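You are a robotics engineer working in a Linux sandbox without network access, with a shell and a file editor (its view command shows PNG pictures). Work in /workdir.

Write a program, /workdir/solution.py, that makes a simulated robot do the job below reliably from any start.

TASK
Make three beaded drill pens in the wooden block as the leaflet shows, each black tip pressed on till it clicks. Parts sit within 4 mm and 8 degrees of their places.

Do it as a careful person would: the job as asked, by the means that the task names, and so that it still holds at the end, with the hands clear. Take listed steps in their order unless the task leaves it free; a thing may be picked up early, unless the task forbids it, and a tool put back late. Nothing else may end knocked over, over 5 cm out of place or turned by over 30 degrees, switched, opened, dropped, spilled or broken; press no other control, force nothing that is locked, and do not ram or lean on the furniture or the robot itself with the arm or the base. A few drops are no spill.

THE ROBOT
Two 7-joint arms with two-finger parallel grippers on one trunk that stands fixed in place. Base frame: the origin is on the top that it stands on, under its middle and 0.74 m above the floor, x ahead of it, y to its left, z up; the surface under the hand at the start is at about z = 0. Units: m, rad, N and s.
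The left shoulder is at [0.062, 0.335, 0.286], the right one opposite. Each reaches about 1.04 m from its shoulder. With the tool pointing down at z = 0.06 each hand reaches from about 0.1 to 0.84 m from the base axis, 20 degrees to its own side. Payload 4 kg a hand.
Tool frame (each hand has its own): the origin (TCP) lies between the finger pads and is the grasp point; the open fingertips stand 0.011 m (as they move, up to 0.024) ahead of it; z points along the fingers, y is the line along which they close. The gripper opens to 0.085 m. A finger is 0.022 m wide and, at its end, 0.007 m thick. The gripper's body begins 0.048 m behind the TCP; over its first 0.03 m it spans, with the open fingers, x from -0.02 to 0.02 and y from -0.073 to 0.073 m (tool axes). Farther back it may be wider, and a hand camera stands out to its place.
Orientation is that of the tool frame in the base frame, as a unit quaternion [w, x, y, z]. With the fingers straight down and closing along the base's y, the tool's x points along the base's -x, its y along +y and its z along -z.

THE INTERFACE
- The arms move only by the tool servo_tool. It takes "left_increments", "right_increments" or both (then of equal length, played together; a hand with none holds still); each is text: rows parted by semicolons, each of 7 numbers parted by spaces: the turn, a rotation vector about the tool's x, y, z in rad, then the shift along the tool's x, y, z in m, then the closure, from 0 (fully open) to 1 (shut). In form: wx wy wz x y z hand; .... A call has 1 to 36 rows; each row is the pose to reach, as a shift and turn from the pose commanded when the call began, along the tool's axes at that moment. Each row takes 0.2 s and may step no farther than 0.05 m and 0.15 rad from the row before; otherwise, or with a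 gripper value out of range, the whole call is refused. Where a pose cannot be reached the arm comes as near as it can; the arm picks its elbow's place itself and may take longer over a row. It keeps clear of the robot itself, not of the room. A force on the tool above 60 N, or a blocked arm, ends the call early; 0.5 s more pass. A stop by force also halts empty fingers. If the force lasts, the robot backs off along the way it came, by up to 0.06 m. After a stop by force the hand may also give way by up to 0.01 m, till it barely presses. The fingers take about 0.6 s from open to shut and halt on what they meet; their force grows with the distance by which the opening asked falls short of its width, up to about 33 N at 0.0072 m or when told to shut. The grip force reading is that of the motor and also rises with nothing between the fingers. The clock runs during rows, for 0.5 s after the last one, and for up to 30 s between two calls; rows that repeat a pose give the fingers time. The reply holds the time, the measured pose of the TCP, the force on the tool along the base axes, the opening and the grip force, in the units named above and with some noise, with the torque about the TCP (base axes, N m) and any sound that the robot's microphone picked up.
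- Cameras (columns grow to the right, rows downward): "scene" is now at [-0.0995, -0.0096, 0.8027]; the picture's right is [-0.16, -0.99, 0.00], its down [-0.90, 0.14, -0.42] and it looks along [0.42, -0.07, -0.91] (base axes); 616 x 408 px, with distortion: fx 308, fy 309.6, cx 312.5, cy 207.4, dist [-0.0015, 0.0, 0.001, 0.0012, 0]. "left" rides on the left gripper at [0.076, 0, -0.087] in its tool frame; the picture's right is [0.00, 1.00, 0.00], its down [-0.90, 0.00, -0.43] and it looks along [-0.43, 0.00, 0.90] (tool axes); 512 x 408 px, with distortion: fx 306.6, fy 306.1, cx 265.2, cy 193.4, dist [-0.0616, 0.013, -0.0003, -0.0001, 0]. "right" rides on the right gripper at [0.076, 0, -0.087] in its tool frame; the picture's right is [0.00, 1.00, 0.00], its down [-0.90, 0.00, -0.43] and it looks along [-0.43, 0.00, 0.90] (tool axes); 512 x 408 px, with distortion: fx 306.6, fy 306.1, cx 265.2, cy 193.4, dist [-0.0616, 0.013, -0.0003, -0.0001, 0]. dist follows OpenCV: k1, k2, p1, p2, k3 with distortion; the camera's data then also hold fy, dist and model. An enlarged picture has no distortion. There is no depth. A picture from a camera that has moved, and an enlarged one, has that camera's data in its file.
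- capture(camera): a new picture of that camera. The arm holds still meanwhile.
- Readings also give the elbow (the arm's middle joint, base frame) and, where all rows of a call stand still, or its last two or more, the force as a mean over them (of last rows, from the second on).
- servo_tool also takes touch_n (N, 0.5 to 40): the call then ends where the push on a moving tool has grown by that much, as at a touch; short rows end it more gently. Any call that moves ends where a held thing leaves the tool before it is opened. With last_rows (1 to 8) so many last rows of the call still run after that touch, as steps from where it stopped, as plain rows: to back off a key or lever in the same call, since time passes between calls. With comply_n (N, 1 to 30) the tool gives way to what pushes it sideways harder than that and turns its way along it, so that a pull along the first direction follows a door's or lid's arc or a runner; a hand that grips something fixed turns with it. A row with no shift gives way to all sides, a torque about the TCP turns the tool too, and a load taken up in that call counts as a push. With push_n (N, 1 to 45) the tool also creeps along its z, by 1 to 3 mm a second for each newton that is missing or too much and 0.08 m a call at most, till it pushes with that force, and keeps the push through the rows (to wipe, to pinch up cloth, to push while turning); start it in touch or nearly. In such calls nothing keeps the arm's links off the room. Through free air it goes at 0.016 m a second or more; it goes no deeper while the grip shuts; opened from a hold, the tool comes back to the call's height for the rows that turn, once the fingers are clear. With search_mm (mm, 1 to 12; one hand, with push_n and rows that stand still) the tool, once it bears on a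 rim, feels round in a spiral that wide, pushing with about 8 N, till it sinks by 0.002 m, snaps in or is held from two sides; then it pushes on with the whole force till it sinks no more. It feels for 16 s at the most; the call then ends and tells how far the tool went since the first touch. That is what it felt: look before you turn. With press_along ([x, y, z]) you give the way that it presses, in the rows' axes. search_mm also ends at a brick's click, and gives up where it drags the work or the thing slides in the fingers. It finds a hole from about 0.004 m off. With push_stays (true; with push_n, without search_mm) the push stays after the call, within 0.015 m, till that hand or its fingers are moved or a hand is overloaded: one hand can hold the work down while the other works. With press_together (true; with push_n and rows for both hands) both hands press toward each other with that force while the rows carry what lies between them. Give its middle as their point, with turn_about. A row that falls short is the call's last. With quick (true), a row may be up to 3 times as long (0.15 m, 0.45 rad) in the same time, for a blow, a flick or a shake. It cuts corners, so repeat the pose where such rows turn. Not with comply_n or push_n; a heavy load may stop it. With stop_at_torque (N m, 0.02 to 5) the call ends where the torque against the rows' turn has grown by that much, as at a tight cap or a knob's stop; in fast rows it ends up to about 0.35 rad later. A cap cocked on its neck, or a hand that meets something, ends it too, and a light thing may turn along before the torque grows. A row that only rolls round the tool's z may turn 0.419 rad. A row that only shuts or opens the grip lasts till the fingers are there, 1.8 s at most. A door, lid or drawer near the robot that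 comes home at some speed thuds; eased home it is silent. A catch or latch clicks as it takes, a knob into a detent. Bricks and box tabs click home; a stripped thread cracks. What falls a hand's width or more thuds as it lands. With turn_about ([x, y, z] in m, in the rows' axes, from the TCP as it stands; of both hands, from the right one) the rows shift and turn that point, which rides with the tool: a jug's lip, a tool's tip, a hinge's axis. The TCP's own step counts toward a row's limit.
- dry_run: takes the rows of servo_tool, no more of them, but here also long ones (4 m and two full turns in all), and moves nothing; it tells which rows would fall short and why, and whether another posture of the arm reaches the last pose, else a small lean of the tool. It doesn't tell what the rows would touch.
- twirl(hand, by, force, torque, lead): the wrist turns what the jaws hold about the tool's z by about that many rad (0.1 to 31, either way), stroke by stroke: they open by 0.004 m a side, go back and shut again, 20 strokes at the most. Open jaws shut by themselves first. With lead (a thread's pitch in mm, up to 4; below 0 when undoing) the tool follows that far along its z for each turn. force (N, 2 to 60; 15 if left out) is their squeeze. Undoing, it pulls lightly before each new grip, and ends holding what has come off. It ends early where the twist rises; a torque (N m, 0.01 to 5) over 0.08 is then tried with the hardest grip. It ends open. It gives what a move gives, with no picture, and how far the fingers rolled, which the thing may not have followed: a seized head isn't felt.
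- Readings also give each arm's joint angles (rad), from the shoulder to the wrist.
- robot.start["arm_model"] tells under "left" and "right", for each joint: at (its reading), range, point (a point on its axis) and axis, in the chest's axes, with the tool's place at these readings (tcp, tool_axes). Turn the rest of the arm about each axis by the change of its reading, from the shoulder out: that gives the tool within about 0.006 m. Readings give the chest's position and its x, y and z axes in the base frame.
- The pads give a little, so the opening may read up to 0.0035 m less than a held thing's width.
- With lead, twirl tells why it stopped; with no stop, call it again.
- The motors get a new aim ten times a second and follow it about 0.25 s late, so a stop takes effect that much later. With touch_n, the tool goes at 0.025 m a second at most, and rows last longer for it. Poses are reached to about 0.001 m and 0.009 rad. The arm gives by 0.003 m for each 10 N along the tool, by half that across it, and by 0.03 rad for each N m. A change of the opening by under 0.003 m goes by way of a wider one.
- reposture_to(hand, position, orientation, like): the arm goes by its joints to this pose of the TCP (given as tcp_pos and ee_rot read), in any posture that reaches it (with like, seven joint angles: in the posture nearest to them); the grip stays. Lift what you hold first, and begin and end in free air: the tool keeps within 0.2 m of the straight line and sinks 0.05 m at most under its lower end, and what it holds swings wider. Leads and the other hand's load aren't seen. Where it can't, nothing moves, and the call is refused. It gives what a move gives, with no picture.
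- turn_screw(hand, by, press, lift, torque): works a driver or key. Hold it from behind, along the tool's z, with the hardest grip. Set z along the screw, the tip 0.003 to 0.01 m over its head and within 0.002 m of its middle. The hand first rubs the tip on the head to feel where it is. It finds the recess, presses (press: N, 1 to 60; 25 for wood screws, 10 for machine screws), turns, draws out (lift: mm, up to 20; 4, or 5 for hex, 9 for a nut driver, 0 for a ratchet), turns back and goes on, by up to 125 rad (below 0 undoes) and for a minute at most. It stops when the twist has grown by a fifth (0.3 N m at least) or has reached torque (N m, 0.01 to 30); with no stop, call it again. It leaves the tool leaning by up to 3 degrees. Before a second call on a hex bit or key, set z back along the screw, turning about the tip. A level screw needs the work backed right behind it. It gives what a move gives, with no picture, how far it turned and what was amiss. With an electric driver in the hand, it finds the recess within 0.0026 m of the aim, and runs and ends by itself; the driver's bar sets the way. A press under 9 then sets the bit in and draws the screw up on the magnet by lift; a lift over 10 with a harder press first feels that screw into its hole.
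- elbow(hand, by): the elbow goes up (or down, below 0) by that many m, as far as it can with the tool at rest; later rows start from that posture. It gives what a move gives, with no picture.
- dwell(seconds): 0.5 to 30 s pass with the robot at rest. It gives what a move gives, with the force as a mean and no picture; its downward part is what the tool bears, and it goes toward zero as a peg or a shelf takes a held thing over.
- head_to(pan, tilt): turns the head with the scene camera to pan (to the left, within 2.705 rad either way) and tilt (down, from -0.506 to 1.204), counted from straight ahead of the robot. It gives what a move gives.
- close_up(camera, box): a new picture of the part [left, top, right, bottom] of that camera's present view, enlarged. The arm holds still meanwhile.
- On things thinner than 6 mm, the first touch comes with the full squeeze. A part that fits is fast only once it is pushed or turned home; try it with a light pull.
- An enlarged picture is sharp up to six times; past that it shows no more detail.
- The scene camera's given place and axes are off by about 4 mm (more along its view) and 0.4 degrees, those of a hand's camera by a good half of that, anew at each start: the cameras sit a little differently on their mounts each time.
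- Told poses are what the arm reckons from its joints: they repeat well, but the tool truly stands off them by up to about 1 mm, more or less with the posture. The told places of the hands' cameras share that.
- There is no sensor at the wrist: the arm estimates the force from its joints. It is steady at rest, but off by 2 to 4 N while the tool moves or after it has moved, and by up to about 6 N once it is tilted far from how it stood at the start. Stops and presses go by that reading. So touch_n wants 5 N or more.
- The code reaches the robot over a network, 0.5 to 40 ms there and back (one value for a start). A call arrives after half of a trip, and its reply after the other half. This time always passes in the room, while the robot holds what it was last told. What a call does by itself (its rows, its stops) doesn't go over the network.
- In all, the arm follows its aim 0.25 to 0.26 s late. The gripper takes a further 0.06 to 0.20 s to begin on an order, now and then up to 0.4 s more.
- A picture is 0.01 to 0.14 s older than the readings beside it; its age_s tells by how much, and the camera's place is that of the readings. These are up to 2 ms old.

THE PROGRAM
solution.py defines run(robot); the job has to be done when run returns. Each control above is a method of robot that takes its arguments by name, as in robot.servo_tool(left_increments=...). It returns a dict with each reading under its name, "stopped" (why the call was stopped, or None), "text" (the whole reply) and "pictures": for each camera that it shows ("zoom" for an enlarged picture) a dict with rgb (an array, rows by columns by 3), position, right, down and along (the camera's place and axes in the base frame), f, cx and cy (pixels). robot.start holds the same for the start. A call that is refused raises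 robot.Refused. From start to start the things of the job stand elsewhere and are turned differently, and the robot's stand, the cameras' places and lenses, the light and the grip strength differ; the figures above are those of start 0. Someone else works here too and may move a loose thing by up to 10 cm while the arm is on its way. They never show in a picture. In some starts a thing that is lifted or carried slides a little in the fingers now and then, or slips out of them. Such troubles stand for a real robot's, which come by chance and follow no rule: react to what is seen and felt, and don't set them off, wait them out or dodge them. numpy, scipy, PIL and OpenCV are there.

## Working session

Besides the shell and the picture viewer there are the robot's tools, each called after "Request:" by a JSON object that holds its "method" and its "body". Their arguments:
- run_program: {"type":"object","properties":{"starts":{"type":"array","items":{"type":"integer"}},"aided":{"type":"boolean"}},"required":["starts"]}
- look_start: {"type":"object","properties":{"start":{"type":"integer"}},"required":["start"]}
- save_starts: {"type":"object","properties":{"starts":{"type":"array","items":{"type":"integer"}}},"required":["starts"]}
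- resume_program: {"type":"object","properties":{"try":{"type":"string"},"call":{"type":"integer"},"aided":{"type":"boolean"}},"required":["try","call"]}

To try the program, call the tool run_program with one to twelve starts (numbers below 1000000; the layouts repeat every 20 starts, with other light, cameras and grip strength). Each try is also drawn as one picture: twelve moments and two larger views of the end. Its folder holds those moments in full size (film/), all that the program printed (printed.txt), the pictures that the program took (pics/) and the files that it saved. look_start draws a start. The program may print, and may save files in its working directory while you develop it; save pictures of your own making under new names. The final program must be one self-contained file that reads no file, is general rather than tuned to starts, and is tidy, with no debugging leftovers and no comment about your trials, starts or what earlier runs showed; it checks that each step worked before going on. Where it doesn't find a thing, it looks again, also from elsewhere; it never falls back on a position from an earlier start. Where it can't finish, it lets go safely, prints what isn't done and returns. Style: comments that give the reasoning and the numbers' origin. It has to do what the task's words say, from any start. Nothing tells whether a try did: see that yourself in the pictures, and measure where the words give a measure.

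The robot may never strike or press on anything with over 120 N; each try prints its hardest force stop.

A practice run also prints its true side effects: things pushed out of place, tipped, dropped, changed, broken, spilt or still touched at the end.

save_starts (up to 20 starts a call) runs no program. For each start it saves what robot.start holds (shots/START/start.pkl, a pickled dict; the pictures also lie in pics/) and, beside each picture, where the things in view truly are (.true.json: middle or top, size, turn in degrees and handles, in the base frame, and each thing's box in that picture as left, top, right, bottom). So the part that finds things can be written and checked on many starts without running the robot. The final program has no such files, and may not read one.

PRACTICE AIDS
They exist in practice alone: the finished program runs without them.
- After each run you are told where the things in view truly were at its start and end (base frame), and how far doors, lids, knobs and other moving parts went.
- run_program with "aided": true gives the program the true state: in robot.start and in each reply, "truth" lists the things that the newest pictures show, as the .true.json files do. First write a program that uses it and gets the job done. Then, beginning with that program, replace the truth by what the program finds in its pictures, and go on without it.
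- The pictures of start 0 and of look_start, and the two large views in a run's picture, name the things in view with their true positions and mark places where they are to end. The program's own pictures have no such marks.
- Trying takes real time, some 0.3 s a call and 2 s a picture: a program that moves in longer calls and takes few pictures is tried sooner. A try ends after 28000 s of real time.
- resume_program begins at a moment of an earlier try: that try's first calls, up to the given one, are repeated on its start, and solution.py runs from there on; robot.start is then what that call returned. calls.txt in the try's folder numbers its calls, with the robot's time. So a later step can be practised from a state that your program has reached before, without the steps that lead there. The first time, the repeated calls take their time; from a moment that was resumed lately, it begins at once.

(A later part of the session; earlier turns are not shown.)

```bash
cd /workdir; cat dev/p0_head.py dev/p1_geom.py dev/p2_arm.py
```

```text
"""Make three beaded drill pens in the wooden block."""

from collections import Counter
from dataclasses import dataclass, field, replace

import cv2
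import numpy as np
from scipy.spatial import ConvexHull
from scipy.spatial.transform import Rotation


# ------------------------------------------------------------------------------------------------
# Geometry. A pose is a 4 x 4 matrix; most helpers also take stacks of them.
# ------------------------------------------------------------------------------------------------

X, Y, Z = np.eye(3)


def unit(v):
    v = np.asarray(v, float)
    return v / np.maximum(np.linalg.norm(v, axis=-1, keepdims=True), 1e-12)


def wrap(angle, period=2 * np.pi):
    return (angle + period / 2) % period - period / 2


def grid(*ranges):
    return [values.ravel() for values in np.meshgrid(*(np.arange(*limits) for limits in ranges))]


def turn(axis, angle):
    """Rotation matrix about an axis; a stack of them for an array of angles."""
    angle = np.asarray(angle, float)
    vectors = (angle[..., None] * unit(axis)).reshape(-1, 3)
    return Rotation.from_rotvec(vectors).as_matrix().reshape(angle.shape + (3, 3))


def pose(position=(0, 0, 0), rotation=np.eye(3)):
    position, rotation = np.asarray(position, float), np.asarray(rotation, float)
    result = np.zeros(np.broadcast_shapes(position.shape[:-1], rotation.shape[:-2]) + (4, 4))
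    result[..., :3, :3], result[..., :3, 3], result[..., 3, 3] = rotation, position, 1
    return result


def apply(frame, points):
    return np.asarray(points) @ np.swapaxes(frame[..., :3, :3], -1, -2) + frame[..., None, :3, 3]


def shifted(frame, by):
    return pose(frame[..., :3, 3] + by, frame[..., :3, :3])


def frame_along(axis, hint=X):
    """A rotation whose z is the given axis and whose x is as near to the hint as it can be."""
    z = unit(axis)
    y = np.cross(z, hint)
    y = unit(y if np.linalg.norm(y) > 1e-3 else np.cross(z, [0.3, 0.8, 0.5]))
    return np.column_stack([np.cross(y, z), y, z])


def tool_rotation(bearing, tilt=0.0):
    """Fingers down, the camera on the side of this compass bearing; a tilt lifts the camera."""
    return turn(Z, bearing) @ np.diag([1.0, -1.0, -1.0]) @ turn(Y, tilt)


def gap(a, b):
    """Distance and angle between two poses."""
    cosine = (np.einsum("...ij,...ij", a[..., :3, :3], b[..., :3, :3]) - 1) / 2
    return np.linalg.norm(a[..., :3, 3] - b[..., :3, 3], axis=-1), np.arccos(np.clip(cosine, -1, 1))


def straight(a, b, step, angle_step=0.1):
    """Evenly spaced poses after a, up to and including b."""
    distance, angle = gap(a, b)
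    count = int(max(distance / step, angle / angle_step)) + 1
    share = np.arange(1, count + 1)[:, None] / count
    change = Rotation.from_matrix(b[:3, :3] @ a[:3, :3].T).as_rotvec()
    return pose(a[:3, 3] + share * (b[:3, 3] - a[:3, 3]),
                Rotation.from_rotvec(share * change).as_matrix() @ a[:3, :3])


# ------------------------------------------------------------------------------------------------
# The robot's body. The lengths and signs are those of robot.start["arm_model"] with all joints at
# zero; its sideways offsets of under 7 mm are left out, since this model only judges reach and
# clearance. The hand's outline was measured in pictures that the other hand took of it.
# ------------------------------------------------------------------------------------------------

HANDS = ("left", "right")
SHOULDER = {"left": np.array([0.06, 0.33, 0.2857]), "right": np.array([0.06, -0.33, 0.2857])}
JOINT_SIGN = {"left": np.array([-1, 1, 1, 1, 1, 1, 1]), "right": np.array([1, 1, -1, 1, -1, 1, -1])}
UPPER_ARM, FOREARM, WRIST_TO_TCP = 0.4208, 0.3143, 0.3095
JOINT_LIMIT = np.array([3.054, 2.199, 3.054, 2.530, 3.054, 2.042, 3.054])
JOINT_SPARE = np.array([0.35, 0.15, 0.35, 0.06, 0.35, 0.12, 0.40])
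HALF_TURN = np.diag([-1.0, -1.0, 1.0])
FULL_OPENING = 0.085
CAMERA_AT, CAMERA_LOOKS = np.array([0.076, 0, -0.087]), unit([-0.43, 0, 0.903])


def other(hand):
    return HANDS[1 - HANDS.index(hand)]


def forward(hand, joints):
    """Elbow, wrist and tool pose for joint readings."""
    a = np.moveaxis(np.asarray(joints) * JOINT_SIGN[hand], -1, 0)
    upper = turn(Z, a[0]) @ turn(Y, a[1])
    fore = upper @ turn(Z, a[2]) @ turn(Y, a[3])
    tool = fore @ turn(Z, a[4]) @ turn(Y, a[5]) @ turn(Z, a[6]) @ HALF_TURN
    elbow = SHOULDER[hand] + UPPER_ARM * upper[..., 2]
    wrist = elbow + FOREARM * fore[..., 2]
    return elbow, wrist, pose(wrist + WRIST_TO_TCP * tool[..., 2], tool)


def inverse(hand, tool):
    """Joint readings with the elbow straight above the line from shoulder to wrist, and how far
    (rad) they stay inside their working range; that is negative for a pose out of reach."""
    reach = tool[..., :3, 3] - WRIST_TO_TCP * tool[..., :3, 2] - SHOULDER[hand]
    span = np.linalg.norm(reach, axis=-1)
    bend = np.arccos(np.clip((span**2 - UPPER_ARM**2 - FOREARM**2) / (2 * UPPER_ARM * FOREARM), -1, 1))
    swing = np.arctan2(reach[..., 1], reach[..., 0])
    lean = np.arccos(reach[..., 2] / span) - np.arctan2(FOREARM * np.sin(bend),
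                                                        UPPER_ARM + FOREARM * np.cos(bend))
    rest = np.swapaxes(turn(Z, swing) @ turn(Y, lean + bend), -1, -2) @ tool[..., :3, :3] @ HALF_TURN
    joints = np.stack([swing, lean, 0 * swing, bend, np.arctan2(rest[..., 1, 2], rest[..., 0, 2]),
                       np.arccos(np.clip(rest[..., 2, 2], -1, 1)),
                       np.arctan2(rest[..., 2, 1], -rest[..., 2, 0])], -1) * JOINT_SIGN[hand]
    spare = np.min(JOINT_LIMIT - JOINT_SPARE - np.abs(joints), axis=-1)
    # A stretched elbow or a straight wrist is a singular posture, where joints would have to race.
    return joints, np.minimum(spare, np.minimum(joints[..., 3] - 0.35, joints[..., 5] - 0.35))


def fingertips(opening):
    """How far the fingertips stand ahead of the TCP: they swing on links 57 mm long."""
    return -0.0328 + np.sqrt(0.0572**2 - (np.asarray(opening) / 2 - 0.0056) ** 2)


def hand_spheres(opening):
    """The hand as rows of x, y, z, radius and the berth that each piece is to be given."""
    tip, face = fingertips(opening), opening / 2
    knuckle = np.array([face + 0.020, tip - 0.049])
    spheres = []
    for side in (1, -1):
        for back in (0.0035, 0.008):
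            spheres += [(x, side * (face + 0.0035), tip - back, 0.0037, 0.001)
                        for x in (-0.0078, -0.0026, 0.0026, 0.0078)]
        for back in (0.013, 0.021, 0.029, 0.037):
            spheres += [(x, side * (face + 0.0066), tip - back, 0.007, 0.002) for x in (-0.005, 0.005)]
        for share in (0, 0.33, 0.67, 1):
            y, z = knuckle + share * (np.array([0.057, -0.075]) - knuckle)
            spheres += [(x, side * y, z, 0.014, 0.004) for x in (-0.007, 0.007)]
        for y, z in ((face + 0.010, tip - 0.048), (face / 2 + 0.015, -0.045), (0.022, -0.060), (0.006, -0.058)):
            spheres += [(x, side * y, z, 0.010, 0.002) for x in (-0.010, 0.010)]
        spheres += [(0, side * 0.022, -0.080, 0.025, 0.004), (0.068, side * 0.030, -0.158, 0.025, 0.006)]
    spheres += [(0, 0, z, 0.041, 0.006) for z in (-0.100, -0.130, -0.160, -0.200, -0.240, -0.275)]
    spheres += [(0.085, 0, -0.099, 0.023, 0.006), (0.055, 0, -0.120, 0.014, 0.006),
                (0.066, 0, -0.158, 0.025, 0.006), (-0.036, 0, -0.101, 0.026, 0.004), (0, 0, -0.058, 0.010, 0.002)]
    return np.array(spheres)


def arm_spheres(hand, elbow, wrist):
    """Upper arm and forearm in the same form, in the base frame."""
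    share = np.linspace(0, 1, 6)[:, None]
    elbow, wrist = elbow[..., None, :], wrist[..., None, :]
    centres = np.concatenate([SHOULDER[hand] + share[2:] * (elbow - SHOULDER[hand]),
                              elbow + share[1:] * (wrist - elbow)], axis=-2)
    return np.concatenate([centres, np.broadcast_to([0.055, 0.010], centres.shape[:-1] + (2,))], -1)


def placed(spheres, frames):
    centres = apply(frames, spheres[:, :3])
    return np.concatenate([centres, np.broadcast_to(spheres[:, 3:], centres.shape[:-1] + (2,))], -1)


@dataclass
class Solid:
    """An obstacle: a box with these half sizes, or the upright cylinder that fits in it."""
    frame: np.ndarray
    half: np.ndarray
    is_round: bool = False

    def __post_init__(self):
        self.extent = np.abs(self.frame[:3, :3]) @ self.half

    def distance(self, points):
        x, y, z = np.moveaxis(np.abs((points - self.frame[:3, 3]) @ self.frame[:3, :3]), -1, 0)
        if self.is_round:
            x, y = 0, np.sqrt(x * x + y * y)
        return np.sqrt(sum(np.maximum(value - half, 0) ** 2 for value, half in zip((x, y, z), self.half)))


def box(frame, low, high):
    low, high = np.asarray(low, float), np.asarray(high, float)
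    return Solid(frame @ pose((low + high) / 2), (high - low) / 2)


def cylinder(start, end, radius):
    start, end = np.asarray(start, float), np.asarray(end, float)
    half = np.array([radius, radius, np.linalg.norm(end - start) / 2])
    return Solid(pose((start + end) / 2, frame_along(end - start)), half, True)


def arm_solids(hand, joints, opening=FULL_OPENING):
    """An arm that stands still, as an obstacle; its shoulder is wider than the column that carries it."""
    elbow, wrist, tool = forward(hand, joints)
    upper, fore = unit(elbow - SHOULDER[hand]), unit(wrist - elbow)
    return [cylinder(SHOULDER[hand] - 0.05 * upper, elbow + 0.05 * upper, 0.062),
            cylinder(elbow - 0.05 * fore, wrist + 0.05 * fore, 0.058),
            box(tool, [-0.062, -0.058, -0.36], [0.11, 0.058, -0.072]),
            box(tool, [-0.022, -0.075, -0.09], [0.022, 0.075, -0.018]),
            box(tool, [-0.014, -opening / 2 - 0.016, -0.02], [0.014, opening / 2 + 0.016, 0.025])]


# The columns under the shoulders, and the head's pole with its foot and bracket.
TRUNK = [cylinder(top * [1, 1, 0], top + 0.045 * Z, 0.048) for top in SHOULDER.values()] + [
    cylinder([0, 0, 0], [0, 0, 0.045], 0.051),
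    box(np.eye(4), [-0.10, -0.03, 0.04], [0.074, 0.03, 0.11]),
    cylinder([0, 0, 0.1], [-0.12, 0, 0.75], 0.03),
    box(np.eye(4), [-0.20, -0.08, 0.72], [-0.04, 0.08, 0.9])]


def clearance(spheres, solids, enough=0.03):
    """For each set of spheres, the least room that is left beyond their berths."""
    room = np.full(len(spheres), enough)
    if len(spheres):
        centres, reach = spheres[..., :3], spheres[0, :, 3] + spheres[0, :, 4]
        low, high = centres.min(0), centres.max(0)
        middles, extents = np.array([(solid.frame[:3, 3], solid.extent) for solid in solids]).swapaxes(0, 1)[:, :, None]
        apart = (np.abs(middles - (low + high) / 2) - extents - (high - low) / 2).max(-1)
        for solid, near in zip(solids, apart < reach + enough):
            if near.any():
                room = np.minimum(room, np.min(solid.distance(centres[:, near]) - reach[near], axis=-1))
    return room


def hidden(eye, points, solids):
    """Whether one of the solids stands between the eye and each of the points."""
    sight = (eye - points)[..., None, :]
    along = np.geomspace(0.004, 0.8 * np.linalg.norm(sight, axis=-1).min(), 60)
    line = points[..., None, :] + unit(sight) * along[:, None]
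    return np.any([solid.distance(line).min(-1) < 0.002 for solid in solids], axis=0)


def follow(hand, joints, path):
    """The joint readings along a path of tool poses. The arm picks its elbow's place by turning its
    joints as little as it can, so the pseudo-inverse foretells it."""
    nudges, course = np.vstack([np.zeros(7), 1e-5 * np.eye(7)]), []
    for target in path:
        for _ in range(2):
            poses = np.concatenate([forward(hand, joints + nudges)[2], target[None]])
            turns = Rotation.from_matrix(poses[1:, :3, :3] @ poses[0, :3, :3].T).as_rotvec()
            steps = np.hstack([poses[1:, :3, 3] - poses[0, :3, 3], turns])
            jacobian = steps[:7].T / 1e-5
            joints = joints + jacobian.T @ np.linalg.solve(jacobian @ jacobian.T + 1e-5 * np.eye(6), steps[7])
        course.append(joints)
    return np.array(course)
```

```bash
cd /workdir; cat dev/p3_view.py dev/p4_kit.py
```

```text
# ------------------------------------------------------------------------------------------------
# Pictures, and fitting a thing's known edges to them
# ------------------------------------------------------------------------------------------------

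DIRECTIONS = 8      # edges are sorted by their direction into so many maps


class View:
    """A picture with its camera. The correction moves the told camera pose to the true one."""

    def __init__(self, picture, correction=np.eye(4)):
        self.rgb = picture["rgb"]
        axes = np.column_stack([picture["right"], picture["down"], picture["along"]])
        self.told = pose(picture["position"], Rotation.from_matrix(axes).as_matrix())
        self.frame = self.told @ correction
        self.focal = np.array([picture["f"], picture.get("fy", picture["f"])])
        self.centre = np.array([picture["cx"], picture["cy"]])
        self.distortion = np.array(picture.get("dist", np.zeros(5)), float)
        self.size = np.array(self.rgb.shape[1::-1])
        # In logarithms, light and colour cast become offsets; the 12 keeps the grain in the dark down.
        self.tones = np.log(self.rgb.astype(np.float32) + 12)
        self.thin_edges, self.edge_maps = None, {}

    @property
    def position(self):
        return self.frame[:3, 3]

    def depth(self, points):
        return (np.asarray(points) - self.position) @ self.frame[:3, 2]

    def scale(self, point):
        """Pixels per metre at this point."""
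        return self.focal[0] / max(self.depth(point), 1e-3)

    def project(self, points):
        local = (np.asarray(points) - self.position) @ self.frame[:3, :3]
        flat = local[..., :2] / np.maximum(local[..., 2:], 1e-3)
        if self.distortion.any():
            k1, k2, p1, p2, k3 = self.distortion
            x, y = flat[..., 0], flat[..., 1]
            r2 = np.minimum(x * x + y * y, 3.0)
            radial = 1 + r2 * (k1 + r2 * (k2 + r2 * k3))
            flat = np.stack([x * radial + 2 * p1 * x * y + p2 * (r2 + 2 * x * x),
                             y * radial + p1 * (r2 + 2 * y * y) + 2 * p2 * x * y], -1)
        return flat * self.focal + self.centre

    def ray(self, pixel):
        flat = (np.asarray(pixel, float) - self.centre) / self.focal
        if self.distortion.any():
            flat = cv2.undistortPoints(flat.reshape(-1, 1, 2), np.eye(3), self.distortion).reshape(flat.shape)
        return unit(np.concatenate([flat, np.ones_like(flat[..., :1])], -1) @ self.frame[:3, :3].T)

    def level_with(self, point, height):
        """Where the line of sight through the point passes this height."""
        sight = point - self.position
        return self.position + sight * (height - self.position[2]) / sight[2]

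    def inside(self, pixels, border=0):
        return np.all((pixels >= border) & (pixels <= self.size - 1 - border), axis=-1)

    def tones_at(self, points):
        """The tones at a two-dimensional array of points."""
        pixels = self.project(points).astype(np.float32)
        return cv2.remap(self.tones, pixels, None, cv2.INTER_LINEAR, borderMode=cv2.BORDER_REPLICATE)

    def find_edges(self):
        """Edges one pixel wide, with their direction and a strength from 0 to 1. A change of hue counts
        for more than one of brightness, which every shadow has."""
        smooth = cv2.GaussianBlur(self.tones, (0, 0), 1.1)
        grey = smooth.mean(-1, keepdims=True)
        channels = np.concatenate([grey, 1.6 * (smooth - grey)], -1)
        dx, dy = (cv2.Sobel(channels, -1, *order, scale=1 / 8) for order in ((1, 0), (0, 1)))
        xx, yy, xy = (dx * dx).sum(-1), (dy * dy).sum(-1), (dx * dy).sum(-1)
        angle = np.arctan2(2 * xy, xx - yy) / 2
        steep = np.sqrt((xx + yy + np.hypot(xx - yy, 2 * xy)) / 2)
        grid = np.stack(np.meshgrid(*map(np.arange, self.size)), -1).astype(np.float32)
        step = np.stack([np.cos(angle), np.sin(angle)], -1)
        ridge = np.all([steep >= cv2.remap(steep, grid + side * step, None, cv2.INTER_LINEAR)
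                        for side in (1, -1)], axis=0)
        above_grain = np.maximum(steep - 2 * np.median(steep), 0) * ridge
        rows, columns = np.nonzero(above_grain)
        strength = above_grain[rows, columns]
        return rows, columns, angle[rows, columns], strength / (strength + 0.015)

    def edges(self, blur):
        """How near each pixel is to an edge of each direction, to within about blur pixels; with the
        factor by which these maps are smaller than the picture."""
        level = max(int(round(np.log2(blur))), 0)
        if level not in self.edge_maps:
            self.thin_edges = self.thin_edges or self.find_edges()
            rows, columns, angle, strength = self.thin_edges
            shrink = 2 ** max(level - 1, 0)
            sigma = 2**level / shrink
            maps = np.zeros((DIRECTIONS, *(self.size[::-1] // shrink + 2)), np.float32)
            cells = tuple(np.rint(index / shrink).astype(int) for index in (rows, columns))
            for k, layer in enumerate(maps):
                np.add.at(layer, cells, strength * np.cos(angle - k * np.pi / DIRECTIONS) ** 8)
                layer[:] = cv2.GaussianBlur(layer, (0, 0), sigma) * np.sqrt(2 * np.pi) * sigma / shrink
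            self.edge_maps[level] = np.minimum(maps, 0.9), shrink
        return self.edge_maps[level]


class Model:
    """Convex bodies, and flat marks given as (outline, normal), as points along all their edges."""

    def __init__(self, bodies=(), marks=(), spacing=0.001):
        self.planes, edges = [], []
        for corners in bodies:
            hull = ConvexHull(corners)
            self.planes.append(np.unique(hull.equations.round(7), axis=0))
            for face, corner in zip(*np.nonzero(hull.neighbors > np.arange(len(hull.neighbors))[:, None])):
                normals = hull.equations[[face, hull.neighbors[face, corner]], :3]
                if normals[0] @ normals[1] < 0.9999:
                    edges.append((*corners[np.delete(hull.simplices[face], corner)], *normals))
        for outline, normal in marks:
            edges += [(a, b, normal, normal) for a, b in zip(outline, outline[1:])]
        start, end, first, second = np.swapaxes(np.array(edges), 0, 1)
        counts = np.ceil(np.linalg.norm(end - start, axis=-1) / spacing).astype(int)
        edge = np.repeat(np.arange(len(edges)), counts)
        self.steps = ((end - start) / counts[:, None])[edge]
        self.points = start[edge] + self.steps * np.concatenate([np.arange(n) + 0.5 for n in counts])[:, None]
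        self.normals = np.array([first[edge], second[edge]])
        # Inside the outline, an edge shows only if it is a mark or a crease of over 25 degrees.
        bend = (first * second).sum(-1)[edge]
        self.inner_weight = np.where(bend > 0.9999, 1.0, np.where(bend < 0.9, 0.4, 0))
        # A mark may lie at the bottom of a countersink, which the convex bodies don't have.
        self.surface = self.points + 0.002 * (bend > 0.9999)[:, None] * self.normals[0]

    def hides(self, frame, eye, points):
        """Which of the points lie behind these bodies. They count as a little smaller than they are,
        so as not to hide their own surface."""
        local = apply(np.linalg.inv(frame), np.vstack([eye, points]))
        hidden = np.zeros(len(points), bool)
        for planes in self.planes:
            slope = (local[1:] - local[0]) @ planes[:, :3].T
            meets = -(planes[:, :3] @ local[0] + planes[:, 3] + 0.0002) / np.where(slope == 0, 1e-12, slope)
            enters = np.where(slope < 0, meets, 0).max(-1)
            hidden |= enters < np.where(slope >= 0, meets, 1).min(-1).clip(max=1)
        return hidden

    def seen(self, frame, view, cover):
        """The edge points in view: their places, their directions in the picture and their weights."""
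        facing = ((apply(np.linalg.inv(frame), [view.position]) - self.points) * self.normals).sum(-1) > 0
        weights = np.where(facing[0] != facing[1], 1.0, facing[0] * self.inner_weight)
        keep = np.flatnonzero(weights)
        points, steps = apply(frame, self.points[keep]), self.steps[keep] @ frame[:3, :3].T
        pixels = view.project(points)
        along = view.project(points + steps) - pixels
        shown = view.inside(pixels, 2)
        shown[shown] = ~self.hides(frame, view.position, apply(frame, self.surface[keep[shown]]))
        for model, place in cover:
            shown[shown] = ~model.hides(place, view.position, points[shown])
        across = np.arctan2(along[:, 1], along[:, 0]) + np.pi / 2
        directions = np.rint(across / np.pi * DIRECTIONS).astype(int) % DIRECTIONS
        return points[shown], directions[shown], (weights[keep] * np.linalg.norm(along, axis=-1))[shown]


class Fit:
    """The search for a model's pose near a guess. It may shift along and turn about the given axes by
    about the six spreads. Each stage draws poses at random, keeps the tenth that lies best on the
    picture's edges, and draws again round those; later stages use sharper edges."""

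    def __init__(self, model, guess, spread, axes=np.eye(3)):
        self.model, self.guess, self.spread, self.axes = model, guess, np.asarray(spread, float), axes
        self.mean, self.scatter, self.score = np.zeros(6), np.eye(6), 0.0
        self.random = np.random.default_rng(0)

    def pose_at(self, offset):
        shift, twist = (offset * self.spread).reshape(2, 3) @ self.axes.T
        return pose(self.guess[:3, 3] + shift, Rotation.from_rotvec(twist).as_matrix() @ self.guess[:3, :3])

    @property
    def frame(self):
        return self.pose_at(self.mean)

    def scorer(self, view, cover, blur, most_points):
        """A function that scores many offsets at once, taking the edges to move in step with them."""
        frame = self.frame
        points, directions, weights = self.model.seen(frame, view, cover)
        if len(points) < 8:
            return lambda offsets: np.zeros(len(offsets))
        pick = slice(None, None, len(points) // most_points + 1)
        points, directions, weights = points[pick], directions[pick], weights[pick] / weights[pick].sum()
        maps, shrink = view.edges(blur * view.scale(points.mean(0)))
        nudged = np.array([self.pose_at(self.mean + nudge) for nudge in 0.01 * np.eye(6)]) @ np.linalg.inv(frame)
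        pixels, mean = view.project(points) / shrink, self.mean
        slopes = ((view.project(apply(nudged, points)) / shrink - pixels) / 0.01).reshape(6, -1)

        def score(offsets):
            moved = pixels + ((offsets - mean) @ slopes).reshape(len(offsets), -1, 2)
            cells = np.rint(moved).astype(int).clip(0, np.array(maps.shape[:0:-1]) - 1)
            return maps[directions, cells[..., 1], cells[..., 0]] @ weights
        return score

    def refine(self, views, blurs, cover=(), draws=400):
        for blur in blurs:
            scorers = [self.scorer(view, cover, blur, draws // 2) for view in views]
            for _ in range(3):
                offsets = self.mean + self.random.standard_normal((draws, 6)) @ np.linalg.cholesky(self.scatter).T
                scores = np.mean([score(offsets) for score in scorers], axis=0) - 0.004 * (offsets**2).sum(-1)
                best = offsets[np.argsort(scores)[-draws // 10:]] - self.mean
                self.mean = self.mean + best.mean(0)
                self.scatter = 0.15 * self.scatter + 0.85 * best.T @ best / len(best)
        self.score = np.mean([self.scorer(view, cover, blurs[-1], 1000)(self.mean[None])[0] for view in views])
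        return self


def best_fit(fits, views, blurs, cover=(), draws=300):
    """Refine rival guesses side by side, and drop the worse half of them after each stage."""
    for blur in blurs:
        fits = sorted((fit.refine(views, [blur], cover, draws) for fit in fits), key=lambda fit: -fit.score)
        fits = fits[:max(len(fits) // 2, 3)]
    return fits[0]


# ------------------------------------------------------------------------------------------------
# The kit. All sizes were measured in enlarged pictures. A part's frame sits in its middle, with z
# along its axis, pointing up when the part is in its place.
# ------------------------------------------------------------------------------------------------

def lathe(profile, facets):
    """The corners of a turned body, from (height, radius) pairs in mm."""
    around = np.arange(facets) * 2 * np.pi / facets
    return np.array([(r * np.cos(a), r * np.sin(a), z) for z, r in profile for a in around]) / 1000


def rings(height, radius, facets):
    """The rims of a bore at the lower and the upper end, as marks."""
    closed = np.arange(facets + 1) % facets
    return [(lathe([(end * height, radius)], facets)[closed], end * Z) for end in (-1, 1)]


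@dataclass(eq=False)
class Shape:
    kind: str
    pieces: list        # convex bodies, as their corners
    marks: list
    stretches: list     # where the fingers may hold it: width, and from where to where along the axis
    period: float       # the turn about the axis after which it looks the same; 0 if it is round
    reversible: bool    # whether both ends are alike

    def __post_init__(self):
        self.corners = np.vstack(self.pieces)
        self.foot, self.length = self.corners[:, 2].min(), np.ptp(self.corners[:, 2])
        self.radius = np.hypot(self.corners[:, 0], self.corners[:, 1]).max()
        self.width = max(width for width, _, _ in self.stretches)
        self.model = Model(self.pieces, self.marks)

    def solids(self, frame):
        return [cylinder(*apply(frame, np.outer([piece[:, 2].min(), piece[:, 2].max()], Z)),
                         np.hypot(piece[:, 0], piece[:, 1]).max()) for piece in self.pieces]

    def spheres(self, frame):
        heights = np.linspace(-0.5, 0.5, 7) * max(self.length - 2 * self.radius, 0)
        return placed(np.array([(0, 0, z, self.radius, 0.003) for z in heights]), frame)


BARREL = Shape("barrel", [lathe([(-60.3, 1.15), (-53.5, 1.15)], 16),                    # brass nib
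                          lathe([(-53.5, 2), (-46, 5), (9.5, 5)], 24),                  # body
                          lathe([(-28.5, 7.5), (-25.5, 7.5)], 24),                      # collar
                          lathe([(9.5, 1.4), (58.8, 1.4), (60.3, 0.7)], 16)],           # rod
               [], [(0.0028, 0.0095, 0.058), (0.010, -0.0255, 0.0095)], 0, False)
GRIP = Shape("grip", [lathe([(-17, 7.5), (-13, 9), (13, 9), (17, 7.5)], 24)],
             rings(16, 5.3, 24), [(0.018, -0.013, 0.013)], 0, True)
TALL_BEAD = Shape("bead", [lathe([(-7.5, 5.5), (-4.6, 8.5), (4.6, 8.5), (7.5, 5.5)], 12)],
                  rings(7.5, 3.3, 12) + rings(6, 1.9, 12), [(0.0164, -0.0046, 0.0046)], np.pi / 6, True)
WIDE_BEAD = Shape("bead", [lathe([(-6.5, 7), (-3.7, 9.5), (3.7, 9.5), (6.5, 7)], 8)],
                  rings(6.5, 3.3, 8) + rings(5.1, 1.9, 8), [(0.0176, -0.0037, 0.0037)], np.pi / 4, True)
BLADE = np.array([(x, y, z) for x in (-1.3, 1.3) for y in (-5.2, 5.2) for z in (3.3, 11)]) / 1000
TIP = Shape("tip", [lathe([(-12, 6.75), (1.8, 6.75)], 24), BLADE], rings(12, 3.3, 24)[:1],
            [(0.0135, -0.012, 0.0018)], np.pi, False)
COLLAR_AT = -0.0285

# The leaflet's steps 2 to 7, each for the left, the middle and the right pen.
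STEPS = [("silver",) * 3, ("lilac",) * 3, ("red", "green", "purple"), ("orange", "teal", "pink"),
         ("yellow", "blue", "white"), ("black",) * 3]
SHAPE_OF = {colour: shape for step, shape in
            zip(STEPS, (BARREL, GRIP, TALL_BEAD, WIDE_BEAD, TALL_BEAD, TIP)) for colour in step}


@dataclass(eq=False)
class Part:
    colour: str
    frame: np.ndarray
    score: float = 1.0      # how well the picture that showed it bore it out

    @property
    def shape(self):
        return SHAPE_OF[self.colour]

    @property
    def position(self):
        return self.frame[:3, 3]

    @property
    def axis(self):
        return self.frame[:3, 2]

    @property
    def upright(self):
        return abs(self.axis[2]) > 0.995

    @property
    def name(self):
        return f"{self.colour} {self.shape.kind}"


# The bench's frame lies on the table under the block's middle hole, with y along the row of holes.
BOARD_TOP, BLOCK_TOP = 0.009, 0.049
BODY_TOP, ROD_TOP = BLOCK_TOP - COLLAR_AT + np.array([0.0098, 0.0603])     # of a barrel in its hole
BOARD = ([-0.100, -0.400, 0], [0.160, 0.400, BOARD_TOP])
BLOCK = ([-0.052, -0.105, BOARD_TOP], [0.028, 0.105, BLOCK_TOP])
TRAY = ([-0.135, 0.434, 0], [0.43, 0.70, 0.062])
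TABLE = ([-0.375, -0.570, -0.2], [0.44, 0.70, 0])       # walls stand behind it and to its right
HOLES = np.array([(0, y, BLOCK_TOP) for y in (0.065, 0, -0.065)])
DOTS = np.array([hole - x * X for hole in HOLES for x in (0.0185, 0.030, 0.0415)])     # the colour legend
RAILS, SLOTS = (-0.0336, 0.0095), (0.160, 0.220, 0.280)
# A barrel lies in a slot with its nib forward, or turned round about the middle between the rails.
RACK = np.array([pose([np.mean(RAILS) + 0.017 * way, y, 0.034], frame_along(way * X, Z))
                 for y in SLOTS for way in (-1, 1)])


def cuboid(low, high):
    return np.array([(x, y, z) for x in (low[0], high[0]) for y in (low[1], high[1]) for z in (low[2], high[2])])


def rectangle(left, right, bottom, top):
    return np.array([(0, left, bottom), (0, right, bottom), (0, right, top), (0, left, top), (0, left, bottom)]), -X


RACK_BOXES = [([x - 0.004, 0.140, BOARD_TOP], [x + 0.004, 0.300, 0.0292]) for x in RAILS] + [
    ([x - 0.004, y - 0.0095, 0.0292], [x + 0.004, y + 0.0095, 0.0340]) for x in RAILS for y in SLOTS]     # cheeks
CIRCLES = [(centre + rings(1, 5.1, 24)[1][0] * [1, 1, 0], Z) for centre in (*HOLES, *DOTS)]
BLOCK_MODEL = Model([cuboid(*BLOCK)], CIRCLES, 0.002)
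BOARD_MODEL = Model([cuboid(*corners) for corners in (BOARD, *RACK_BOXES[:2])], [], 0.003)
BENCH_MODEL = Model([cuboid(*corners) for corners in (BLOCK, BOARD, *RACK_BOXES[:2])], CIRCLES, 0.003)
# The leaflet is an A3 sheet that leans back; the dark view from above is at its lower right.
LEAFLET_LEAN, SHEET, PANEL = 0.56, (0.210, -0.210, 0.003, 0.300), (-0.010, -0.190, 0.014, 0.081)
LEAFLET_MODEL = Model([], [rectangle(*SHEET), rectangle(*PANEL)], 0.004)


@dataclass
class Bench:
    """Everything that stands on the table."""
    frame: np.ndarray                                       # of the board
    block: np.ndarray                                       # the same, till the loose block is shifted
    leaflet: np.ndarray                                     # middle of its foot, z up its face
    loose: list = field(default_factory=list)
    pens: list = field(default_factory=lambda: [[], [], []])
    decoys: list = field(default_factory=list)              # what a close look showed not to be a part

    @property
    def parts(self):
        return self.loose + sum(self.pens, [])

    def point(self, *local):
        return apply(self.frame, [local])[0]

    def local(self, corners, points):
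        """The points in the frame that these corners are given in."""
        frame = self.block if corners is BLOCK else self.frame
        return (np.asarray(points) - frame[:3, 3]) @ frame[:3, :3]

    def over(self, corners, point, border=0.0):
        at = self.local(corners, point)[:2]
        return np.all(at > np.subtract(corners[0][:2], border)) and np.all(at < np.add(corners[1][:2], border))

    def move_block(self, frame):
        for part in sum(self.pens, []):
            part.frame = frame @ np.linalg.inv(self.block) @ part.frame
        self.block = frame

    def seat(self, pen, shape):
        """The place of the next part on this pen, turned as the leaflet's view from above has it. The
        grip rests on the barrel's collar, the first bead on the top of its body."""
        if shape is BARREL:
            height = -COLLAR_AT
        elif shape is GRIP:
            height = 0.003 - shape.foot
        else:
            height = BODY_TOP - BLOCK_TOP + sum(part.shape.length for part in self.pens[pen][2:]) - shape.foot
        return self.block @ pose(HOLES[pen] + height * Z)

    def missing(self, colour):
        """How many parts of this colour the pens still lack."""
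        return sum(STEPS, ()).count(colour) - sum(part.colour == colour for part in sum(self.pens, []))

    def furniture(self):
        return [box(self.frame, *corners) for corners in (
            BOARD, TRAY, ([-1, -1, -0.2], [1, 1.5, 0]), ([-1, -1, 0], [1, TABLE[0][1], 2]),
            ([TABLE[1][0], -1, 0], [1, 1.5, 2]), ([-0.11, 0.47, 0], [0.43, 1.2, 0.11]))     # cloths in the tray
        ] + [box(self.block, *BLOCK), box(self.leaflet, [-0.003, -0.215, 0], [0.05, 0.215, 0.303])]

    def solids(self, without=None):
        solids = self.furniture() + [box(self.frame, *corners) for corners in RACK_BOXES]
        for x in (-0.050, 0.010, 0.070):
            solids.append(cylinder(self.point(x, 0.360, 0), self.point(x, 0.360, 0.026), 0.004))
        for x in (-0.055, 0, 0.055):
            solids += [cylinder(self.point(x, y, 0), self.point(x, y, 0.015), 0.002)
                       for y in (-0.160, -0.215, -0.270, -0.340)]
        return solids + [solid for part in self.parts if part is not without
                         for solid in part.shape.solids(part.frame)]

    def cover(self, point, without=()):
        """The things near this point, which may hide some of what is there."""
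        return [(BOARD_MODEL, self.frame), (BLOCK_MODEL, self.block)] + [
            (part.shape.model, part.frame) for part in self.parts
            if part not in without and np.linalg.norm((part.position - point)[:2]) < 0.08]
```

```bash
cd /workdir; cat dev/p4b_fingers.py dev/p5_motion.py
```

```text
def slab(outline, low, high):
    """A flat body between two values of y, from its outline in x and z."""
    return np.array([(x, y, z) for x, z in outline for y in (low, high)])


def finger_model(opening, pads_only=False):
    """Pads, fingers, links and palm in the tool's frame. A pad is 22 by 37 mm with rounded corners; a pale
    stripe runs along its side, from 1.6 to 6.6 mm behind its face."""
    face, tip = opening / 2, fingertips(opening)
    rear, quarter = tip - 0.0372, np.linspace(0, np.pi / 2, 5)
    corner = np.column_stack([0.0066 + 0.0044 * np.cos(quarter), tip - 0.0044 * (1 - np.sin(quarter))])
    outline = np.vstack([corner, corner * [-1, 1], [(0.011, rear), (-0.011, rear)]])
    bodies = [slab(outline, face, face + 0.0066),
              slab([(x, z) for x in (-0.007, 0.007) for z in (tip - 0.006, rear)], face + 0.0066, face + 0.013),
              np.array([(x, y, z) for x in (-0.0175, 0.0175) for y, z in (
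                  (face + 0.003, rear - 0.004), (face + 0.03, rear - 0.006), (0.071, -0.075), (0.006, -0.06))]),
              slab([(x, z) for x in (-0.04, 0.04) for z in (-0.075, -0.3)], 0, 0.042)]
    stripe = np.array([(0.011, face + 0.0016, z) for z in (tip - 0.0044, rear)])
    mirrors = ([1, 1, 1], [1, -1, 1])
    return Model([body * mirror for body in bodies[:1 if pads_only else None] for mirror in mirrors],
                 [(stripe * mirror, X) for mirror in mirrors])


def camera_correction(views, tool):
    """Where a hand's camera truly sits, told by where it sees the open pads. This also leaves out the
    arm's own error, which the told camera pose shares with the told tool pose."""
    pads = finger_model(FULL_OPENING, pads_only=True)
    pads.points = pads.points - CAMERA_AT
    told = tool @ pose(CAMERA_AT)
    fit = Fit(pads, told, [0.0025] * 3 + [0.003] * 3, tool[:3, :3]).refine(
        views, (0.003, 0.0015, 0.0008, 0.0004, 0.0002, 0.0001), draws=1000)
    camera = views[0].told
    return np.linalg.inv(camera) @ told @ np.linalg.inv(fit.frame) @ camera, fit.score


# ------------------------------------------------------------------------------------------------
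# Moving the arms
# ------------------------------------------------------------------------------------------------

class Trouble(Exception):
    """A step didn't work. The job lets go of what it holds, looks again and has another try."""


class Hopeless(Trouble):
    """No other try can help."""


# A row may step 0.05 m and 0.15 rad; a call may have 36 rows.
ROW_STEP, ROW_TURN, CALL_ROWS = 0.046, 0.138, 36
# What was planned has to stay possible when the true poses differ from the planned ones by this much.
SLACK = 0.0012
# Resting places, their y counted from the block: high enough for the other arm to work below and to
# leave the head's view free. The right one is as far out as the wall beside the table lets it be.
REST = {"left": pose([0.33, 0.55, 0.36], tool_rotation(0)), "right": pose([0.38, -0.455, 0.42], tool_rotation(0))}


def room_at(hand, tools, joints, spheres, solids, enough):
    """The clearance of the hand, and that of the arm, at each of these poses."""
    elbow, wrist, _ = forward(hand, joints)
    return np.array([clearance(placed(spheres, tools), solids, enough),
                     clearance(arm_spheres(hand, elbow, wrist), solids, enough)])


def arc(hand, start, goal):
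    """The tool's path if the joints turn evenly. It goes round the arm's own column and takes the wrist
    the way round that its range allows."""
    ends = inverse(hand, np.array([start, goal]))[0]
    path = forward(hand, np.linspace(*ends, 200))[2]
    distance, angle = gap(path[1:], path[:-1])
    effort = np.concatenate([[0], np.cumsum(np.maximum(distance / ROW_STEP, angle / ROW_TURN))])
    shares = np.interp(np.linspace(0, effort[-1], int(effort[-1]) + 2)[1:], effort, np.linspace(0, 1, 200))
    return forward(hand, ends[0] + shares[:, None] * (ends[1] - ends[0]))[2]


def lifted(hand, tool, height):
    """The pose raised to this height, or as far toward it as the arm can reach."""
    poses = shifted(tool, np.outer(np.linspace(0, max(height - tool[2, 3], 0), 12), Z))
    return poses[max(np.logical_and.accumulate(inverse(hand, poses)[1] > -0.05).sum() - 1, 0)]


def route(hand, start, goal, spheres, solids, lowest=0):
    """Rows that go up, across and down, at the lowest height that leaves room; None if none does. The arm
    follows late and so cuts corners: the middle of a long way needs up to 18 mm more than its ends."""
    best, most = None, 0.3
    for height in (0, 0.07, 0.10, 0.14, 0.18, 0.22, 0.27, 0.33, 0.40):
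        first, last = (lifted(hand, end, max(height, lowest)) for end in (start, goal))
        across = arc(hand, first, last)
        corners = [start, first, *across, last, goal]
        legs = [straight(a, b, 0.014) for a, b in zip(corners, corners[1:])]
        fine = np.concatenate(legs)
        away = np.minimum(gap(fine, start)[0], np.linalg.norm((fine - goal)[:, :2, 3], axis=-1))
        by_hand, by_arm = room_at(hand, fine, inverse(hand, fine)[0], spheres, solids, 0.02) + SLACK
        # Straight up is the hand's way out of wherever it is; the arm is drawn 19 mm too thick all round.
        share = min((by_hand / (0.0005 + np.minimum(0.2 * away, 0.018)))[len(legs[0]):].min(), 1 + by_arm.min() / 0.019)
        if share > most:
            up, down = (straight(a, b, 0.035) if gap(a, b)[0] > 0 else np.empty((0, 4, 4))
                        for a, b in ((start, first), (last, goal)))
            best, most = (up, across, down), share + 0.1
        if share > 1:
            break
    return best


class Arms:
    """The robot's readings, and moves that keep clear of the bench."""

    def __init__(self, robot):
        self.robot, self.reply, self.bench = robot, robot.start, None
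        self.asked = {hand: FULL_OPENING for hand in HANDS}
        self.rest_poses = {hand: self.tool(hand) for hand in HANDS}
        self.load = None        # the part that is held,
        self.holder = None      # the hand that holds it,
        self.hold = None        # and its pose in that tool's frame
        self.clicks = 0

    def call(self, control, **arguments):
        try:
            reply = getattr(self.robot, control)(**arguments)
        except self.robot.Refused as refusal:
            raise Trouble(f"{control} was refused: {refusal}") from None
        self.clicks += any(word in str(reply.get("heard")) for word in ("snap", "click"))
        if "left_tcp_pos" in reply:
            self.reply = reply
        return reply

    def tool(self, hand):
        w, x, y, z = self.reply[hand + "_ee_rot"]
        return pose(self.reply[hand + "_tcp_pos"], Rotation.from_quat([x, y, z, w]).as_matrix())

    def joints(self, hand):
        return np.array(self.reply[hand + "_joint angles"])

    def opening(self, hand):
        return self.reply[hand + "_gripper_width"]

    def grips(self, hand):
        """Whether something keeps the fingers from shutting as far as they were asked to."""
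        return self.opening(hand) > max(self.asked[hand], 0) + 0.0015

    def force(self, hand):
        return np.array(self.reply[hand + "_wrist_force"])

    def rows(self, hand, path):
        steps = np.linalg.inv(self.tool(hand)) @ path
        closure = np.clip(1 - self.asked[hand] / FULL_OPENING, 0, 1)
        table = np.column_stack([Rotation.from_matrix(steps[:, :3, :3]).as_rotvec(), steps[:, :3, 3],
                                 np.full(len(steps), closure)])
        return {hand + "_increments": ";".join(" ".join(f"{v:.5f}" for v in row) for row in table)}

    def play(self, hand, path, **options):
        """Run through the poses; tell why the robot stopped early, if it did."""
        for piece in np.array_split(path, -(-len(path) // CALL_ROWS)) if len(path) else ():
            if gap(self.tool(hand), piece[0])[0] > 0.0495 or gap(self.tool(hand), piece[0])[1] > 0.1485:
                return "the arm fell short"
            reply = self.call("servo_tool", **self.rows(hand, piece), **options)
            if reply["stopped"]:
                return reply["stopped"]
        return None

    def line(self, hand, goal, step=0.02, **options):
        return self.play(hand, straight(self.tool(hand), goal, step), **options)

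    def settle(self, hand, goal):
        """A long move ends up to 2 mm short. A short one makes that up, and brings the arm to rest."""
        for _ in range(3):
            self.line(hand, goal)
            distance, angle = gap(self.tool(hand), goal)
            if distance < 0.0003 and angle < 0.005:
                break

    def set_opening(self, hand, opening):
        """One row that only works the fingers lasts till they are there."""
        self.asked[hand] = opening
        self.call("servo_tool", **{hand + "_increments":
                                   f"0 0 0 0 0 0 {np.clip(1 - opening / FULL_OPENING, 0, 1):.4f}"})

    def holds(self, hand):
        return self.load is not None and self.holder == hand

    def load_frame(self):
        return self.tool(self.holder) @ self.hold

    def obstacles(self, hand, without=None, resting=False):
        """All that this arm must not touch; the other arm as it stands, or as it will rest."""
        idle, solids = other(hand), TRUNK + (self.bench.solids(without) if self.bench else [])
        if self.holds(idle):
            solids += self.load.shape.solids(self.load_frame())
        elif resting and not self.rests(idle):
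            return solids + arm_solids(idle, inverse(idle, self.rest_poses[idle])[0])
        return solids + arm_solids(idle, self.joints(idle), self.opening(idle))

    def outline(self, hand):
        if self.holds(hand):
            return np.vstack([hand_spheres(self.opening(hand)), self.load.shape.spheres(self.hold)])
        return hand_spheres(self.asked[hand])

    def travel(self, hand, goal, lowest=0):
        """Move through free air. Rows are quick, but let the elbow wander; where it would wander far
        or come near the wall, the arm crosses by its joints instead, which also rights the elbow."""
        way = route(hand, self.tool(hand), goal, self.outline(hand), self.obstacles(hand), lowest)
        if way is None:
            raise Trouble(f"the {hand} arm finds no free way")
        up, across, down = way
        path = np.concatenate([up, across, down])
        course = follow(hand, self.joints(hand), path)
        elbows, wrists, _ = forward(hand, course)
        strays = np.linalg.norm(elbows - forward(hand, inverse(hand, path)[0])[0], axis=-1)
        if (strays[-1] < 0.10 and np.all(np.abs(course) < JOINT_LIMIT - 0.02)
                and clearance(arm_spheres(hand, elbows, wrists), self.obstacles(hand)).min() > 0):
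            stopped = self.play(hand, path)
        else:
            stopped = self.play(hand, up)
            try:
                stopped = stopped or self.reposture(hand, across[-1])
            except Trouble:     # the robot itself wants more room for that
                if lowest > 0.3:
                    raise
                return self.travel(hand, goal, max(lowest, across[-1, 2, 3]) + 0.07)
            stopped = stopped or self.play(hand, down)
        distance, angle = gap(self.tool(hand), goal)
        if stopped or distance > 0.01 or angle > 0.05:
            raise Trouble(f"the {hand} arm didn't arrive: {stopped or 'it fell short'}")

    def reposture(self, hand, goal):
        return self.call("reposture_to", hand=hand, position=goal[:3, 3].tolist(),
                         orientation=Rotation.from_matrix(goal[:3, :3]).as_quat()[[3, 0, 1, 2]].tolist(),
                         like=inverse(hand, goal)[0].tolist())["stopped"]

    def rests(self, hand):
        return gap(self.tool(hand), self.rest_poses[hand])[0] < 0.02

    def rest(self, hand):
        if not self.rests(hand):
            self.travel(hand, self.rest_poses[hand])

    def rest_both(self):
        """The higher hand first: it may stand in the other's way."""
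        for hand in sorted(HANDS, key=lambda hand: -self.tool(hand)[2, 3]):
            self.rest(hand)

    def bring(self, hand, goal, opening):
        """Take an empty hand there. The other arm rests meanwhile, unless it holds a part up to be seen."""
        if not self.holds(other(hand)):
            self.rest(other(hand))
        self.asked[hand] = opening
        self.travel(hand, goal)
        if abs(self.opening(hand) - opening) > 0.0015:
            self.set_opening(hand, opening)
        self.settle(hand, goal)
```

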